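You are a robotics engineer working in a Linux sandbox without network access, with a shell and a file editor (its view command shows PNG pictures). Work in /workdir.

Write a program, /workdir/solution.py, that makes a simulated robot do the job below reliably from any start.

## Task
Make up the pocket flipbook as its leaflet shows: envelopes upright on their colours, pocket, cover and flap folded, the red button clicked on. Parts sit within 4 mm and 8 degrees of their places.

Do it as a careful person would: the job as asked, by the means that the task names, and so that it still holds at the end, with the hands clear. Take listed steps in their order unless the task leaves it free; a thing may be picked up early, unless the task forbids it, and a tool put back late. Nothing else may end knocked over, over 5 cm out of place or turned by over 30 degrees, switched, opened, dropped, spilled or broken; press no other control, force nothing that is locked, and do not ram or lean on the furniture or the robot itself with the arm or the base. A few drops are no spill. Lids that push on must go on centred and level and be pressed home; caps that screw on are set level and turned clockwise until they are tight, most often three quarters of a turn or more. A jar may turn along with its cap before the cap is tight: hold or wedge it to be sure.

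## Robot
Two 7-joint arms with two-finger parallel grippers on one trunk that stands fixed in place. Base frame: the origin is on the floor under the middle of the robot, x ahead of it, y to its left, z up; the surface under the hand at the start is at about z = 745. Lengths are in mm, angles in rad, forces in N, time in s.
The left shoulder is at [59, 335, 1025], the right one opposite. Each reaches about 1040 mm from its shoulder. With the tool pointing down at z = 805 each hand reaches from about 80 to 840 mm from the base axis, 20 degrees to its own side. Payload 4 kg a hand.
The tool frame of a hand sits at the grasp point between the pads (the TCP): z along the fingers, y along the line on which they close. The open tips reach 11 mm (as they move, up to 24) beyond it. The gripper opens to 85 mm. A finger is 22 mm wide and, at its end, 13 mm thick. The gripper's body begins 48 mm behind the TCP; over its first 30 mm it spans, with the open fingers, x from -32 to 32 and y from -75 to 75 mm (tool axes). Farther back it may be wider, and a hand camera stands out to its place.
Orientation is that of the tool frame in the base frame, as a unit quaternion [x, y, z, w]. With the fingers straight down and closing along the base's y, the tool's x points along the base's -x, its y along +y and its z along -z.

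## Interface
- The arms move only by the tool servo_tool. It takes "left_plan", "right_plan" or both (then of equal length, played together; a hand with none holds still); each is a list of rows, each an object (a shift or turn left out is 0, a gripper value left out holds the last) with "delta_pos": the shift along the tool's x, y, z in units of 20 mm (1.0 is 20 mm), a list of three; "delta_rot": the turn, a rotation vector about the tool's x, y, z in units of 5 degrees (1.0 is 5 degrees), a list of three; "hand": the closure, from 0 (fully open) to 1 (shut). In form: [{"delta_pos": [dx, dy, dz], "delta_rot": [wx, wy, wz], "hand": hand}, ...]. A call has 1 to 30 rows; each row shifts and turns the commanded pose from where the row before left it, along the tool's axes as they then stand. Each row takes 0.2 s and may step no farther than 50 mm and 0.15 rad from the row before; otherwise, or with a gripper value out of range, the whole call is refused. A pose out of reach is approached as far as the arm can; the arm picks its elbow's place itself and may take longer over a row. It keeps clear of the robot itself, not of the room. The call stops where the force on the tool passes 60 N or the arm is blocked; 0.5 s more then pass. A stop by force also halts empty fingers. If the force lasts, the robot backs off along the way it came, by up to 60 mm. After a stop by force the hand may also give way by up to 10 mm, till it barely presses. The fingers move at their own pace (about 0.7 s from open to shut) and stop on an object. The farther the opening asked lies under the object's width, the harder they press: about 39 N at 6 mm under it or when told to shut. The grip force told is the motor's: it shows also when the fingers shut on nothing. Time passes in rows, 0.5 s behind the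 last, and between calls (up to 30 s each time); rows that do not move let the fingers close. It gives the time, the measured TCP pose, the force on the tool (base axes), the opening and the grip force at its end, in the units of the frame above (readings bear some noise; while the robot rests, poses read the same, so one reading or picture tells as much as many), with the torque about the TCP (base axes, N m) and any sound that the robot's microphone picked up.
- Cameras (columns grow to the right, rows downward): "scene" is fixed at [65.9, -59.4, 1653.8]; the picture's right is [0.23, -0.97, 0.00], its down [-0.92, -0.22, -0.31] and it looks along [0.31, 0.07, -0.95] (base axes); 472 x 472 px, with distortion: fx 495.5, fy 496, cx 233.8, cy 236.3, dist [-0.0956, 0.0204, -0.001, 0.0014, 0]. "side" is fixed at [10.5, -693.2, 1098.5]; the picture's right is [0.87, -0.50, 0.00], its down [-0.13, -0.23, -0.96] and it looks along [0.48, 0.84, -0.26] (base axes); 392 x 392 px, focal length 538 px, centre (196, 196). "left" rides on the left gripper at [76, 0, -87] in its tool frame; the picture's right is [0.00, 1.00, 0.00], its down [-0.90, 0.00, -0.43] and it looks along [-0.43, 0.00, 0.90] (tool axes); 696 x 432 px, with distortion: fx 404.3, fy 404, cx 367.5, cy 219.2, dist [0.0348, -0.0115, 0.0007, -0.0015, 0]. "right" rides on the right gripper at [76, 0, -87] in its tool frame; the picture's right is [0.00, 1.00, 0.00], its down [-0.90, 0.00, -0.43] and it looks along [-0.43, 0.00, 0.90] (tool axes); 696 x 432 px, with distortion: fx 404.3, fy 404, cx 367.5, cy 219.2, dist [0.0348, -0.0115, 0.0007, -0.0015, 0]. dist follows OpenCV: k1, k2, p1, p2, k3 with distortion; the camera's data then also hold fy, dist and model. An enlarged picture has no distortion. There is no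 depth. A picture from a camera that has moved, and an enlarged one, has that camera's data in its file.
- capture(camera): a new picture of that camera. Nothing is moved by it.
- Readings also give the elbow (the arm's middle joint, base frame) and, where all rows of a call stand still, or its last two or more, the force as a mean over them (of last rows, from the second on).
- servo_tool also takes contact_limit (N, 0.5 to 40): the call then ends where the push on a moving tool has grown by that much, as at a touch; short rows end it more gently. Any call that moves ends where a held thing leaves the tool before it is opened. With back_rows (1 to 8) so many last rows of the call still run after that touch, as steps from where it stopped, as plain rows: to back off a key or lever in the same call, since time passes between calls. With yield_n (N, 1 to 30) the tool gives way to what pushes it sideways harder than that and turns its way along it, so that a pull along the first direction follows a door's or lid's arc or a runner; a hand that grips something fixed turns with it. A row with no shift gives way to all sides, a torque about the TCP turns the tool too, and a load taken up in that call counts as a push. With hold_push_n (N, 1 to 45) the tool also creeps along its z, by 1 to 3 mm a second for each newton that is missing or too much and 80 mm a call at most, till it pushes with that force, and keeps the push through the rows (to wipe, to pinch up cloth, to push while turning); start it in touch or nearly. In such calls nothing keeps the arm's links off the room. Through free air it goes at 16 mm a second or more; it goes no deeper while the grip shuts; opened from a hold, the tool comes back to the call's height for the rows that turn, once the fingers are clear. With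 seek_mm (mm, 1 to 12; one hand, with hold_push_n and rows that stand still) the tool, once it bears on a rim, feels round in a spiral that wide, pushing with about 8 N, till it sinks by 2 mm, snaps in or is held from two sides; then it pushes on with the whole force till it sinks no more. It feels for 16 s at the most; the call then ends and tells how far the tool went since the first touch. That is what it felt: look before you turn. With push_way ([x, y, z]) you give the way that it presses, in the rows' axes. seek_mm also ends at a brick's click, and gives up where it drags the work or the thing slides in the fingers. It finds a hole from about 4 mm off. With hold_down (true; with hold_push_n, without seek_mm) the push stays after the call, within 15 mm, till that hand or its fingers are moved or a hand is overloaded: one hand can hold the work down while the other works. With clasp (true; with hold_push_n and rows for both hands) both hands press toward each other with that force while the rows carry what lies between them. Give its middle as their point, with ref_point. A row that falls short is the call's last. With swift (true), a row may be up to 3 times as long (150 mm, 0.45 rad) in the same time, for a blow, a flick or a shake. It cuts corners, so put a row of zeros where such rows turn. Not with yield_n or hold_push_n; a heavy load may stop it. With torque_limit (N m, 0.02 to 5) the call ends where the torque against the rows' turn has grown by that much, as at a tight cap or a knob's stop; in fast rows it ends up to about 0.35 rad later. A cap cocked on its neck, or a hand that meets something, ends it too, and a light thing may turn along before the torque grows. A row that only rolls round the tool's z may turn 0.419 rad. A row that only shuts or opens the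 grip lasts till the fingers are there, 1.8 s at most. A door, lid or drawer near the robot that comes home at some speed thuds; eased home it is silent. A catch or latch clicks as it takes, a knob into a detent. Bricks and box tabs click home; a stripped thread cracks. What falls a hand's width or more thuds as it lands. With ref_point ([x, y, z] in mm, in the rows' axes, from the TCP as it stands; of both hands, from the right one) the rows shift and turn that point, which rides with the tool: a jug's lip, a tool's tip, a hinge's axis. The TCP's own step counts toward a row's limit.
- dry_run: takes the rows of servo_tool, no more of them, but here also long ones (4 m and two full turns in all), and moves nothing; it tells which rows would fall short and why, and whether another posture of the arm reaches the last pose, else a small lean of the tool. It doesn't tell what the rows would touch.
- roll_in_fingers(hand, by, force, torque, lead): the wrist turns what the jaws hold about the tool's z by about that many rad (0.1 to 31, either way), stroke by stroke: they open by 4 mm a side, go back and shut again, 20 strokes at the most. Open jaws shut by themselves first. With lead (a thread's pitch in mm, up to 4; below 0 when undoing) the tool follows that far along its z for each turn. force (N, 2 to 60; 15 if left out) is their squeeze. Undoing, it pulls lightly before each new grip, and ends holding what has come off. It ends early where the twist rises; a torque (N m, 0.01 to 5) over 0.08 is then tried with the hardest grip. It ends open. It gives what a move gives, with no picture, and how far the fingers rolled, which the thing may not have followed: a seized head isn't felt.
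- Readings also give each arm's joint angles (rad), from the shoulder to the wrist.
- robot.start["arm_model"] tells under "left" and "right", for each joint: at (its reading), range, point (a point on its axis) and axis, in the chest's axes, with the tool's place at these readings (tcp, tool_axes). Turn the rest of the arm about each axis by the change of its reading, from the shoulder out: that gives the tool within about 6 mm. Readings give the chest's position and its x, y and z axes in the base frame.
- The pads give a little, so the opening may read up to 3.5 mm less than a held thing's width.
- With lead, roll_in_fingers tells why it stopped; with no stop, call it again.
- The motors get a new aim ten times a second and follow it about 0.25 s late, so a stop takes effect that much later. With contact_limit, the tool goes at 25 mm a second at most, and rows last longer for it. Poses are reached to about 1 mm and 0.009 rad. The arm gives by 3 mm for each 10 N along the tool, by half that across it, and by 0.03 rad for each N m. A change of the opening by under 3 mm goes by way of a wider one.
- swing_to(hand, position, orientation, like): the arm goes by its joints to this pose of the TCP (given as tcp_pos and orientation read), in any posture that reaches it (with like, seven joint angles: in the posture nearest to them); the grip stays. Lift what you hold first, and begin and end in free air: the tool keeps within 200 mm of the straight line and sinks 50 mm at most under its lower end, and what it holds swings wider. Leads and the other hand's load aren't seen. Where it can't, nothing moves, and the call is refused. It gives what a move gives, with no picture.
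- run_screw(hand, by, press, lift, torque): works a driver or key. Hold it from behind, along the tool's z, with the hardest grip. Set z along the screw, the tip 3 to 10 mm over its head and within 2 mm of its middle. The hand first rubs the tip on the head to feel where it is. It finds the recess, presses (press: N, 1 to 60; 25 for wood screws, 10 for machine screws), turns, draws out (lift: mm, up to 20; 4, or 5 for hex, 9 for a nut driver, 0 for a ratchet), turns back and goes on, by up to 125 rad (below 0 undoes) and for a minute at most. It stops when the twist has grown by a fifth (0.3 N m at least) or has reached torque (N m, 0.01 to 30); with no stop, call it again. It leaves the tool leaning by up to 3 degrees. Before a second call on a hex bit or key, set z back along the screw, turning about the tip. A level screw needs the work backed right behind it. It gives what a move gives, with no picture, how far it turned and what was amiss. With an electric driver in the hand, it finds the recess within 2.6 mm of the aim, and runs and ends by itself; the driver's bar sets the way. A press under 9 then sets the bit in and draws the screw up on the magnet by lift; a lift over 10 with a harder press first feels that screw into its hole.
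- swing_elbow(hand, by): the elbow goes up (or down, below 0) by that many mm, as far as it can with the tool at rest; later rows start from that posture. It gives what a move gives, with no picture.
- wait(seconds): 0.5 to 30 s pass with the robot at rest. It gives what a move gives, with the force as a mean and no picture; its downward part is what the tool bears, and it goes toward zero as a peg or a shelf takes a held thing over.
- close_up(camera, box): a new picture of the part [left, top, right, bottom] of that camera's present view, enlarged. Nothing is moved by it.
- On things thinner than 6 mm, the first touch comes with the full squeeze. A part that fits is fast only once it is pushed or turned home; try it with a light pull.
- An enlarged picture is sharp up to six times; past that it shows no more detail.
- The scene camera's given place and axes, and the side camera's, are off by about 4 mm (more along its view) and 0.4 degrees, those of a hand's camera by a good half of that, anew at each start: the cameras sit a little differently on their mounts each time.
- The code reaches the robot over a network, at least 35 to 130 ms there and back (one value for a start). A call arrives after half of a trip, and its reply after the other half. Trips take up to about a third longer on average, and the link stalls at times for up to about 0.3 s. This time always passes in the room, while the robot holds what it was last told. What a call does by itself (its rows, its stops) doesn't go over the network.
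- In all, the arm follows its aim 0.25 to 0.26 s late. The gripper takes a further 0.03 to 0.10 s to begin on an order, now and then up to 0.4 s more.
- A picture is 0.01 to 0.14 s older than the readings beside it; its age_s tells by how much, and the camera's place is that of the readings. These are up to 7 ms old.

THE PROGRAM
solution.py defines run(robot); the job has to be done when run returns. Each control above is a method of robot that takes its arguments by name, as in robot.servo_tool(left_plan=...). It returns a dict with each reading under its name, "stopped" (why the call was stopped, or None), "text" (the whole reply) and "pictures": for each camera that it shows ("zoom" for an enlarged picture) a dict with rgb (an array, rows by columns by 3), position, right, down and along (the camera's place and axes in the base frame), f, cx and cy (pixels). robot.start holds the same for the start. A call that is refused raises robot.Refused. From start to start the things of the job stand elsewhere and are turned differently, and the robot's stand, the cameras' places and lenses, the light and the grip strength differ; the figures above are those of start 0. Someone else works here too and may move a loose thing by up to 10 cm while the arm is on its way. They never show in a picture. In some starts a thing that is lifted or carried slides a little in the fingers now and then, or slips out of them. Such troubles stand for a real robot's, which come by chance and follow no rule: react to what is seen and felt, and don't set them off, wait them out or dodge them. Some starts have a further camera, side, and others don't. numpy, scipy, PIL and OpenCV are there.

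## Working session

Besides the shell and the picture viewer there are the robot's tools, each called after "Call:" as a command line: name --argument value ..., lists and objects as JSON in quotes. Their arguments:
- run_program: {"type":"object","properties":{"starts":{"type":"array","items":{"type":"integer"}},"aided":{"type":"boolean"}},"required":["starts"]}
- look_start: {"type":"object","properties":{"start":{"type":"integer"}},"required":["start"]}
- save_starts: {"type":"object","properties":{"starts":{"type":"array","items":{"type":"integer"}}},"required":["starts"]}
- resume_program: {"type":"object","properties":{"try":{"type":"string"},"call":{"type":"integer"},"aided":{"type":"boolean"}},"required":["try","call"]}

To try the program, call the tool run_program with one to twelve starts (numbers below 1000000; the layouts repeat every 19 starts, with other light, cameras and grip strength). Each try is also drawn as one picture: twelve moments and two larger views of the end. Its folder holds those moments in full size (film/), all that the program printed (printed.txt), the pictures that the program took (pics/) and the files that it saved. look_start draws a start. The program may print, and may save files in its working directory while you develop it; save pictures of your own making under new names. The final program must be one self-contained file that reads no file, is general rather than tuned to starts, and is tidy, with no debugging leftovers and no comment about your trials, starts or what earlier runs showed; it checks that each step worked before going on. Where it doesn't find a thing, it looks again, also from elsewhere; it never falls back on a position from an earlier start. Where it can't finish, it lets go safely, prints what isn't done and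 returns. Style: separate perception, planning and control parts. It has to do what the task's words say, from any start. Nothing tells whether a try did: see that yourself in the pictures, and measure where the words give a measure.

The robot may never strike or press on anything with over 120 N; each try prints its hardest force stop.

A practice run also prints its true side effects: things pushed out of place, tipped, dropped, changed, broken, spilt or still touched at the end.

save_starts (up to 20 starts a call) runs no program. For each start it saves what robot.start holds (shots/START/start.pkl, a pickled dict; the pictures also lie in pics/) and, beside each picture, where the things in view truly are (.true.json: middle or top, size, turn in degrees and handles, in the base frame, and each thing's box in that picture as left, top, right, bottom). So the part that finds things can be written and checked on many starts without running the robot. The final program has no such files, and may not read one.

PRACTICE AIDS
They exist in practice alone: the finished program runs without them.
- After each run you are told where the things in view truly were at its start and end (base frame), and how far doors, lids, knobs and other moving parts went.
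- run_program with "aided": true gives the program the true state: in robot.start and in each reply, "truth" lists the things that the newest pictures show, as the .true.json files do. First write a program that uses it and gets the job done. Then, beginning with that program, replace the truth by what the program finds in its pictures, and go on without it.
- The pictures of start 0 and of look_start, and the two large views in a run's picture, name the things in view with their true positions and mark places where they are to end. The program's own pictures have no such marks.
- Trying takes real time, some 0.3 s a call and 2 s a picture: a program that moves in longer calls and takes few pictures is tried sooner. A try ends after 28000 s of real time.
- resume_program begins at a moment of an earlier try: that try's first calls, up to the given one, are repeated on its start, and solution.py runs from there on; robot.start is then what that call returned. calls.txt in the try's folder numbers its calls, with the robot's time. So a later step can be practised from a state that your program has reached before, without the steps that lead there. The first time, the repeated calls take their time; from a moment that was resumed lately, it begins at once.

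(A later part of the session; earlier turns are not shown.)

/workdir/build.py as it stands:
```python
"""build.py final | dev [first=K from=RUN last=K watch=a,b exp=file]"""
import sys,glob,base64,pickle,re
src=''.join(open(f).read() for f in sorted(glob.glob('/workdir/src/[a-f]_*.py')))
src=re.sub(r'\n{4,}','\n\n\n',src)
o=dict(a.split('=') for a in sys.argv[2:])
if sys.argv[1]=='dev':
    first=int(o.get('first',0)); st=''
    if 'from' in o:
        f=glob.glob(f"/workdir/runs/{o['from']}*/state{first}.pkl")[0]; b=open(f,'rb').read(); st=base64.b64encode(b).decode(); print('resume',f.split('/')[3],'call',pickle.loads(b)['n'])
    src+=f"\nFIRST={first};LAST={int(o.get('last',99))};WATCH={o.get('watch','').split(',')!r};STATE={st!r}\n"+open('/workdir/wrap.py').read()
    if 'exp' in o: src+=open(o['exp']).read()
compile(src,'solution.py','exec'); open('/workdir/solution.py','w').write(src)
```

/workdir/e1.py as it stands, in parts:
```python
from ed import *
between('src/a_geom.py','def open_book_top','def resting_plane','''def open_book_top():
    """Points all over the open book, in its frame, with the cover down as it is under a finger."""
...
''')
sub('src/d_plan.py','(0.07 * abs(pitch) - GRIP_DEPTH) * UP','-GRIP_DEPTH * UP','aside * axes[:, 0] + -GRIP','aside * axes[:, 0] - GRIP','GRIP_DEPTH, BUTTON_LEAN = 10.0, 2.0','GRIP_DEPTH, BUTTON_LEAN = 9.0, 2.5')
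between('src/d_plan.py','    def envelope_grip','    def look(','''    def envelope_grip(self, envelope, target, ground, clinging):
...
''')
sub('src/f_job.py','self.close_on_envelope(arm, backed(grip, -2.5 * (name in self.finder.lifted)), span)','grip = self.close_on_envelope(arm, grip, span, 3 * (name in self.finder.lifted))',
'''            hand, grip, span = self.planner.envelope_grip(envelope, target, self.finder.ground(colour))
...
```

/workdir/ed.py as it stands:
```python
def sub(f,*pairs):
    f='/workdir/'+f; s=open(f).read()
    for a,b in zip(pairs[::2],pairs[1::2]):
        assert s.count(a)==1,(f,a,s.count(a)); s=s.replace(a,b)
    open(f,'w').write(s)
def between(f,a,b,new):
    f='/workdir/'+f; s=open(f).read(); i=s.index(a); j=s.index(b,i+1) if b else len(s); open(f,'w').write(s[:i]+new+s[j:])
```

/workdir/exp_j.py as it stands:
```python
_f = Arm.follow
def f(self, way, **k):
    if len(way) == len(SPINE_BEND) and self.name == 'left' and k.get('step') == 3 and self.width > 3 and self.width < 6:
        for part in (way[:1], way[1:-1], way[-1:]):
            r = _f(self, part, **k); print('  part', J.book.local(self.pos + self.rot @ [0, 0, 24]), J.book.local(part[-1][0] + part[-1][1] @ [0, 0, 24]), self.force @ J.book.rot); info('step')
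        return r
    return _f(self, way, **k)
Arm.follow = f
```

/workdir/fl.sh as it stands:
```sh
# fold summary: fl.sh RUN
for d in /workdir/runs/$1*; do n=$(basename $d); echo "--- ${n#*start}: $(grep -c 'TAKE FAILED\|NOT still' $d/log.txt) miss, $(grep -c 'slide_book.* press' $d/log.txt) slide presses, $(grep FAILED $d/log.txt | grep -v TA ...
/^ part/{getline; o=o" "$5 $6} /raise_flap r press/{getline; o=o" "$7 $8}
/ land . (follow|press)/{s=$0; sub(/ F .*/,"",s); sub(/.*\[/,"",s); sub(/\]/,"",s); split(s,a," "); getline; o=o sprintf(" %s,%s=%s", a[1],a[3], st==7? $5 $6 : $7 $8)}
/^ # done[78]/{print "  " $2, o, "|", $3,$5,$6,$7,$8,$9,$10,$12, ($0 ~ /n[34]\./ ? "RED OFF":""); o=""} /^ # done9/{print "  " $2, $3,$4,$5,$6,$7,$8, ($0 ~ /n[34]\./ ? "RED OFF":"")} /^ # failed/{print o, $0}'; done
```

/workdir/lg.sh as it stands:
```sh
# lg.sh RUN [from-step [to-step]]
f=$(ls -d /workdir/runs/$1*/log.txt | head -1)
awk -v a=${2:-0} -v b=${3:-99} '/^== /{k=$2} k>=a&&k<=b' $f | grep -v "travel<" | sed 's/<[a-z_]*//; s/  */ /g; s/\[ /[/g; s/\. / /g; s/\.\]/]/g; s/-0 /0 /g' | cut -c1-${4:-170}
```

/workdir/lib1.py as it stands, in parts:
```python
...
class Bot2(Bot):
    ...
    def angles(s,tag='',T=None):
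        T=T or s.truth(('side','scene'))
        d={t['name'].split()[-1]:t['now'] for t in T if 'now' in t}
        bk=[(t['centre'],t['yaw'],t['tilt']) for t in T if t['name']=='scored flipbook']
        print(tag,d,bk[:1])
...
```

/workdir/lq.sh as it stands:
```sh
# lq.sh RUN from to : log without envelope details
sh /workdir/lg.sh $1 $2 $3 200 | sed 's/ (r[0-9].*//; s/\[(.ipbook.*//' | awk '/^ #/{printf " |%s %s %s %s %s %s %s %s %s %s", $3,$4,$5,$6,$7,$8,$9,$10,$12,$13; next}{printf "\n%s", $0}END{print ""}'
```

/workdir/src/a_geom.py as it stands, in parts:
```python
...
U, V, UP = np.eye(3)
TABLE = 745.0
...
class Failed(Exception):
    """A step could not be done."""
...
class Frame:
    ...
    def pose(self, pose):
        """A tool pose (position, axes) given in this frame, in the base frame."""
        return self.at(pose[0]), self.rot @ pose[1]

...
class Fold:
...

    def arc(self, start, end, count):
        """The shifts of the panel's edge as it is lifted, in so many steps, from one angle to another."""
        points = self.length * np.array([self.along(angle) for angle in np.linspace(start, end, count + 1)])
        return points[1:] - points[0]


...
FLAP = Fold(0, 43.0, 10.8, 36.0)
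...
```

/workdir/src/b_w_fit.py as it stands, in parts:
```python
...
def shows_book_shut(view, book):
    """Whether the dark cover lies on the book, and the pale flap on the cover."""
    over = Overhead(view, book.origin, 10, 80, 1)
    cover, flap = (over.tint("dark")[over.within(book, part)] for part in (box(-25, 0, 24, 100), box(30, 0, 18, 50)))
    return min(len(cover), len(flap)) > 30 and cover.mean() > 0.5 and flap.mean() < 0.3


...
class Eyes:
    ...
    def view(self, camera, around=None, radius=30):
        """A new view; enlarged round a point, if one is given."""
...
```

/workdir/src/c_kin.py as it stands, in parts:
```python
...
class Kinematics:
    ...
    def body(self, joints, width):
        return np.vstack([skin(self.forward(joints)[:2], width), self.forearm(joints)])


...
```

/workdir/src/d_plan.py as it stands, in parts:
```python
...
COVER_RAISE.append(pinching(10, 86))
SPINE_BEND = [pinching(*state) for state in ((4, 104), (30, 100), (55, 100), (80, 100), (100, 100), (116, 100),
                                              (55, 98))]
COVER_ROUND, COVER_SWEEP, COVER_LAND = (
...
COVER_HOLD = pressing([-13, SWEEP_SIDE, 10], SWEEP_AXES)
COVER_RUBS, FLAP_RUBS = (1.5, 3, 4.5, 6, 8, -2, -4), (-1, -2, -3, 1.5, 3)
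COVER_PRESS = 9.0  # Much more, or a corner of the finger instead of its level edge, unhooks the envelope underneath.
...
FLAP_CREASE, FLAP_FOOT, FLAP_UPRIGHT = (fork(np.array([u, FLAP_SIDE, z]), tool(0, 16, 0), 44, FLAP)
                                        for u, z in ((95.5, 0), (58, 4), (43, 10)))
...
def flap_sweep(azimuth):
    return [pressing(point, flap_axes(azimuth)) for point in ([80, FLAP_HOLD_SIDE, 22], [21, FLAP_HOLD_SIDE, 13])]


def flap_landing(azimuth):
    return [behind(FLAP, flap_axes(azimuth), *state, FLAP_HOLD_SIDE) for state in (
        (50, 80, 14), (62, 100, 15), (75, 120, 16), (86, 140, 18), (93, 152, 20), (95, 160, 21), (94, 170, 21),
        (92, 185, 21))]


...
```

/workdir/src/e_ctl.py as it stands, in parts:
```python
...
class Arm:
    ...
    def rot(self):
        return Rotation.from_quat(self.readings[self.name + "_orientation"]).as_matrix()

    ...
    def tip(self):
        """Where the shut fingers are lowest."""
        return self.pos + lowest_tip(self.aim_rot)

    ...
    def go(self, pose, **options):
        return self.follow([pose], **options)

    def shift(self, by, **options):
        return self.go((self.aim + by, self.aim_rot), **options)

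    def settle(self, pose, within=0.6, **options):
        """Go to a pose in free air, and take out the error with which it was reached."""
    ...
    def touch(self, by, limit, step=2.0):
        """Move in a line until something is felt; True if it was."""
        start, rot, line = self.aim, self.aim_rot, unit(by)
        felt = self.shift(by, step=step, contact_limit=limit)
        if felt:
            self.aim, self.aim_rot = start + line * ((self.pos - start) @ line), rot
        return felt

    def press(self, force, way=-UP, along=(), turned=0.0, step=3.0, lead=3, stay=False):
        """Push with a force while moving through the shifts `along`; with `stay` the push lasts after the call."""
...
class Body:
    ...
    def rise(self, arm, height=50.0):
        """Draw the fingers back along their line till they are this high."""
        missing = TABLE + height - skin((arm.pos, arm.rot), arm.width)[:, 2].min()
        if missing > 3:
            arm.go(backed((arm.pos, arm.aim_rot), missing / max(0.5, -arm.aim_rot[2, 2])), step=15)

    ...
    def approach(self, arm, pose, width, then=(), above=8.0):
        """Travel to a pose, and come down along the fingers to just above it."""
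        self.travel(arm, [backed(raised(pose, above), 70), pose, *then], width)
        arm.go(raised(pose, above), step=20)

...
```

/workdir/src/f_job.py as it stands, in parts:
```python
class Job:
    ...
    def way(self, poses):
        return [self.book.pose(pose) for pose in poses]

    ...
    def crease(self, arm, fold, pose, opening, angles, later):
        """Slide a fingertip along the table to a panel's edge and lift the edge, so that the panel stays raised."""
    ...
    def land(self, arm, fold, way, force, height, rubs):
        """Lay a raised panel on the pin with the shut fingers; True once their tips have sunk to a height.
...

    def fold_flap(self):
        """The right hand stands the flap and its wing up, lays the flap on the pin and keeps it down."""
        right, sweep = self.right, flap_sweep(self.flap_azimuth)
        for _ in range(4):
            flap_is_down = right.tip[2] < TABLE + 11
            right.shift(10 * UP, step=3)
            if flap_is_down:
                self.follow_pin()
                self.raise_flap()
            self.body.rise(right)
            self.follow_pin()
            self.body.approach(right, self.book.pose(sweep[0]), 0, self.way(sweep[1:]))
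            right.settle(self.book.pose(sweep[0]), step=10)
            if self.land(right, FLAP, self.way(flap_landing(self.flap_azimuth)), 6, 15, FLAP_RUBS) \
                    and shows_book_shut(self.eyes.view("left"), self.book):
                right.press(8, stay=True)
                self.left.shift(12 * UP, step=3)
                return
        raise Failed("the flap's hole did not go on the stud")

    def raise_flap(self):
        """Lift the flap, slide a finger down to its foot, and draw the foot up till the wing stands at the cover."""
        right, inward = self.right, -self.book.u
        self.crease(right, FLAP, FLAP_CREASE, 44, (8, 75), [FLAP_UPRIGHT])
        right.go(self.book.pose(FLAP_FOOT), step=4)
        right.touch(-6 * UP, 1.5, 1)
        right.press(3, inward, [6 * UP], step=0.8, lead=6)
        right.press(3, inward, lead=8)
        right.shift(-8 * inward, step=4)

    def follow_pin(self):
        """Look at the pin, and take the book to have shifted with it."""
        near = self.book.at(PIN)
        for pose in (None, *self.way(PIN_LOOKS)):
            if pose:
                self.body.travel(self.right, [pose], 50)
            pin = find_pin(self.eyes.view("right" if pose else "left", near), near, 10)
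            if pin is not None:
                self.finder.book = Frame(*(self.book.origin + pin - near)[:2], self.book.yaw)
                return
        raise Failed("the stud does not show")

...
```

```bash
cd /workdir && python - <<'E'
from ed import *
sub('src/d_plan.py','(80, 100), (100, 100), (116, 100),\n                                              (55, 98))','(80, 100), (97, 100), (52, 98))',
 'COVER_RUBS, FLAP_RUBS = (1.5, 3, 4.5, 6, 8, -2, -4)','COVER_RUBS, FLAP_RUBS = (1.5, 3, 4.5, 6, 8)')
sub('src/a_geom.py','''    def arc(self, start, end, count):
        """The shifts of the panel's edge as it is lifted, in so many steps, from one angle to another."""
        points = self.length * np.array(''','''    def arc(self, start, end, count, radius=None):
        """The shifts of the panel's edge, or of another radius, as it is lifted in so many steps between two angles."""
        points = (radius or self.length) * np.array(''')
between('src/f_job.py','    def fold_flap(self):','    def follow_pin(','''    def fold_flap(self):
        """The right hand stands the flap and its wing up, lays the flap on the pin and keeps it down."""
        right, sweep = self.right, flap_sweep(self.flap_azimuth)
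        for _ in range(4):
            flap_is_down = right.tip[2] < TABLE + 11
            right.shift(10 * UP, step=3)
            self.follow_pin()
            if flap_is_down:
                self.crease(right, FLAP, FLAP_CREASE, 44, (8, 72), [FLAP_UPRIGHT])
            else:
                self.body.approach(right, self.book.pose(FLAP_CREASE), 44, self.way([FLAP_UPRIGHT]), above=4)
            self.square_wing()
            self.follow_pin()
            self.body.approach(right, self.book.pose(sweep[0]), 0, self.way(sweep[1:]))
            right.settle(self.book.pose(sweep[0]), step=10)
            if self.land(right, FLAP, self.way(flap_landing(self.flap_azimuth)), 6, 15, FLAP_RUBS) \\
                    and shows_book_shut(self.eyes.view("left"), self.book):
                right.press(8, stay=True)
                self.left.shift(12 * UP, step=3)
                return
        raise Failed("the flap's hole did not go on the stud")

    def square_wing(self):
        """Bear on the foot of the raised flap, and carry it round till the wing stands upright."""
        right, book = self.right, self.book
        right.go(book.pose(FLAP_FOOT), step=4)
        right.touch(-6 * UP, 1.5, 1)
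        right.press(3, -book.u, FLAP.arc(12, 90, 10, FLAP.strip) @ book.rot.T, step=2, lead=7)
        right.shift(10 * book.u, step=4)
        self.body.rise(right)

''')
E
sed -i 's#/raise_flap r press/#/square_wing r (press|touch)/#' fl.sh
python build.py dev first=8 from=076_start89 watch=square_wing,land last=8
```

```text
resume 076_start89 call 249
```

Call:
resume_program --try "076_start89" --call 249 --aided true

```text
start 89: the program ran to its end; ended at 578 s after 41 calls; force stops 0; side effects: folio flap is still touched; picture: runs/077_start89/film.png
truly, at the start (base frame, mm): scored flipbook middle [381.0, -88.0, 755.0], turned -74.0 degrees; hook-backed envelope middle [397.0, 87.0, 759.0], turned -91.0 degrees; hook-backed envelope middle [323.0, -283.0, 759.0], turned -106.0 degrees; hook-backed envelope middle [405.0, -306.0, 759.0], turned -106.0 degrees; hook-backed envelope middle [311.0, 88.0, 759.0], turned -91.0 degrees; closure button middle [279.0, -41.0, 751.0], turned -109.0 degrees; scored flipbook cover middle [355.0, 1.0, 751.0], turned to 6.9 degrees (shut 90.0, open 0.0); scored flipbook spine middle [368.0, -42.0, 746.0], turned to -0.0 degrees (shut 90.0, open 0.0); envelope rest middle [354.0, 87.0, 751.0], turned -1.0 degrees; scored flipbook gusset middle [321.0, -106.0, 746.0], turned to -0.0 degrees (shut 90.0, open 0.0); snowy roof middle [372.0, 198.0, 775.0], turned -90.0 degrees; scored flipbook pocket middle [309.0, -121.0, 751.0], turned to 20.0 degrees (shut 90.0, open 0.0); scored flipbook wing middle [395.0, -135.0, 746.0], turned to -0.0 degrees (shut 90.0, open 0.0); scored flipbook closure flap middle [401.0, -156.0, 752.0], turned to 22.0 degrees (shut 90.0, open 0.0); pocket flipbook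 leaflet middle [626.0, -107.0, 878.0], turned -87.0 degrees; envelope rest middle [364.0, -294.0, 751.0], turned -16.0 degrees
truly, at the end (base frame, mm): scored flipbook middle [413.0, -96.0, 754.0], turned -95.0 degrees; hook-backed envelope middle [445.0, -99.0, 752.0], turned 85.0 degrees; hook-backed envelope middle [383.0, -94.0, 752.0], turned 85.0 degrees; hook-backed envelope middle [445.0, -98.0, 748.0], turned -95.0 degrees; hook-backed envelope middle [384.0, -93.0, 748.0], turned -95.0 degrees; closure button middle [504.0, -27.0, 751.0], turned -109.0 degrees; scored flipbook pocket middle [365.0, -104.0, 750.0], turned to 121.8 degrees (shut 90.0, open 0.0); scored flipbook gusset middle [352.0, -91.0, 748.0], turned to 56.9 degrees (shut 90.0, open 0.0); scored flipbook closure flap middle [411.0, -121.0, 756.0], turned to 85.6 degrees (shut 90.0, open 0.0); scored flipbook cover middle [413.0, -96.0, 754.0], turned to 80.8 degrees (shut 90.0, open 0.0); scored flipbook wing middle [409.0, -139.0, 751.0], turned to 95.4 degrees (shut 90.0, open 0.0); scored flipbook spine middle [417.0, -54.0, 750.0], turned to 99.4 degrees (shut 90.0, open 0.0); pocket flipbook leaflet middle [626.0, -107.0, 878.0], turned -87.0 degrees; envelope rest middle [364.0, -294.0, 751.0], turned -16.0 degrees; envelope rest middle [354.0, 87.0, 751.0], turned -1.0 degrees; snowy roof middle [372.0, 198.0, 775.0], turned -90.0 degrees
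truly, parts that move: scored flipbook cover turns from 90 (shut) to 0 (open) degrees: 6.9 at the start, -10.7 to 97 on the way, 80.8 at the end; scored flipbook spine turns from 90 (shut) to 0 (open) degrees: -0 at the start, -3.2 to 112 on the way, 99.4 at the end; scored flipbook gusset turns from 90 (shut) to 0 (open) degrees: -0 at the start, -0 to 68.1 on the way, 56.9 at the end; scored flipbook pocket turns from 90 (shut) to 0 (open) degrees: 20 at the start, 20 to 121.8 on the way, 121.8 at the end; scored flipbook wing turns from 90 (shut) to 0 (open) degrees: -0 at the start, -1.9 to 95.4 on the way, 95.4 at the end; scored flipbook closure flap turns from 90 (shut) to 0 (open) degrees: 22 at the start, -0.1 to 86 on the way, 85.6 at the end
ALL DONE 290 578.2
```

```bash
cd /workdir && sh lq.sh 077 8 8 | cut -c1-130 | head -30
```

```text
== 8 the flap @call 249 t=519
 find_pin False 
 find_pin [23.5 0.9 17.9] 
 261 crease r touch True [73.7 -22.1 8.1] F [0 0 1] w43.8/0
 262 crease r press [66.1 -22.4 8.2] F [4 -1 2] w44.6/3
 263 crease r press [36.9 -22 36.9] F [1 0 0] w43.9/0
 265 square_wing r touch True [37.7 -22.1 8.4] F [0 1 0] w43.9/0 |g57 p122 s100 c80 w11 f54 [-0.8 -1.3 ] -0.3
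 268 square_wing r press [22.2 -21.7 17.1] F [1 0 1] w43.9/0 |g57 p122 s100 c80 w79 f33 [-0.8 -0.3 ] -1.3
 find_pin [18.4 -1.2 17.9] 
 280 land r follow True [22 -37.2 13.7] F [0 1 1] w0.0/24 |g57 p122 s100 c80 w95 f86 [-0.1 0 ] -1.3
 283 land r press [21.6 -36.9 12.7] F [1 0 4] w0.0/24 |g57 p122 s100 c80 w95 f86 [-0.1 0 ] -1.3
 shows_book_shut True
 287 fold_flap r press [21.4 -36.9 12.2] F [1 -1 8] w0.0/24 |g57 p122 s99 c81 w95 f86 [-1.1 -0.1 ] -1.3
ALL DONE 290 578.2
```

```bash
cd /workdir && python build.py dev watch=land,square_wing exp=exp_j.py
```

```text
(no output)
```

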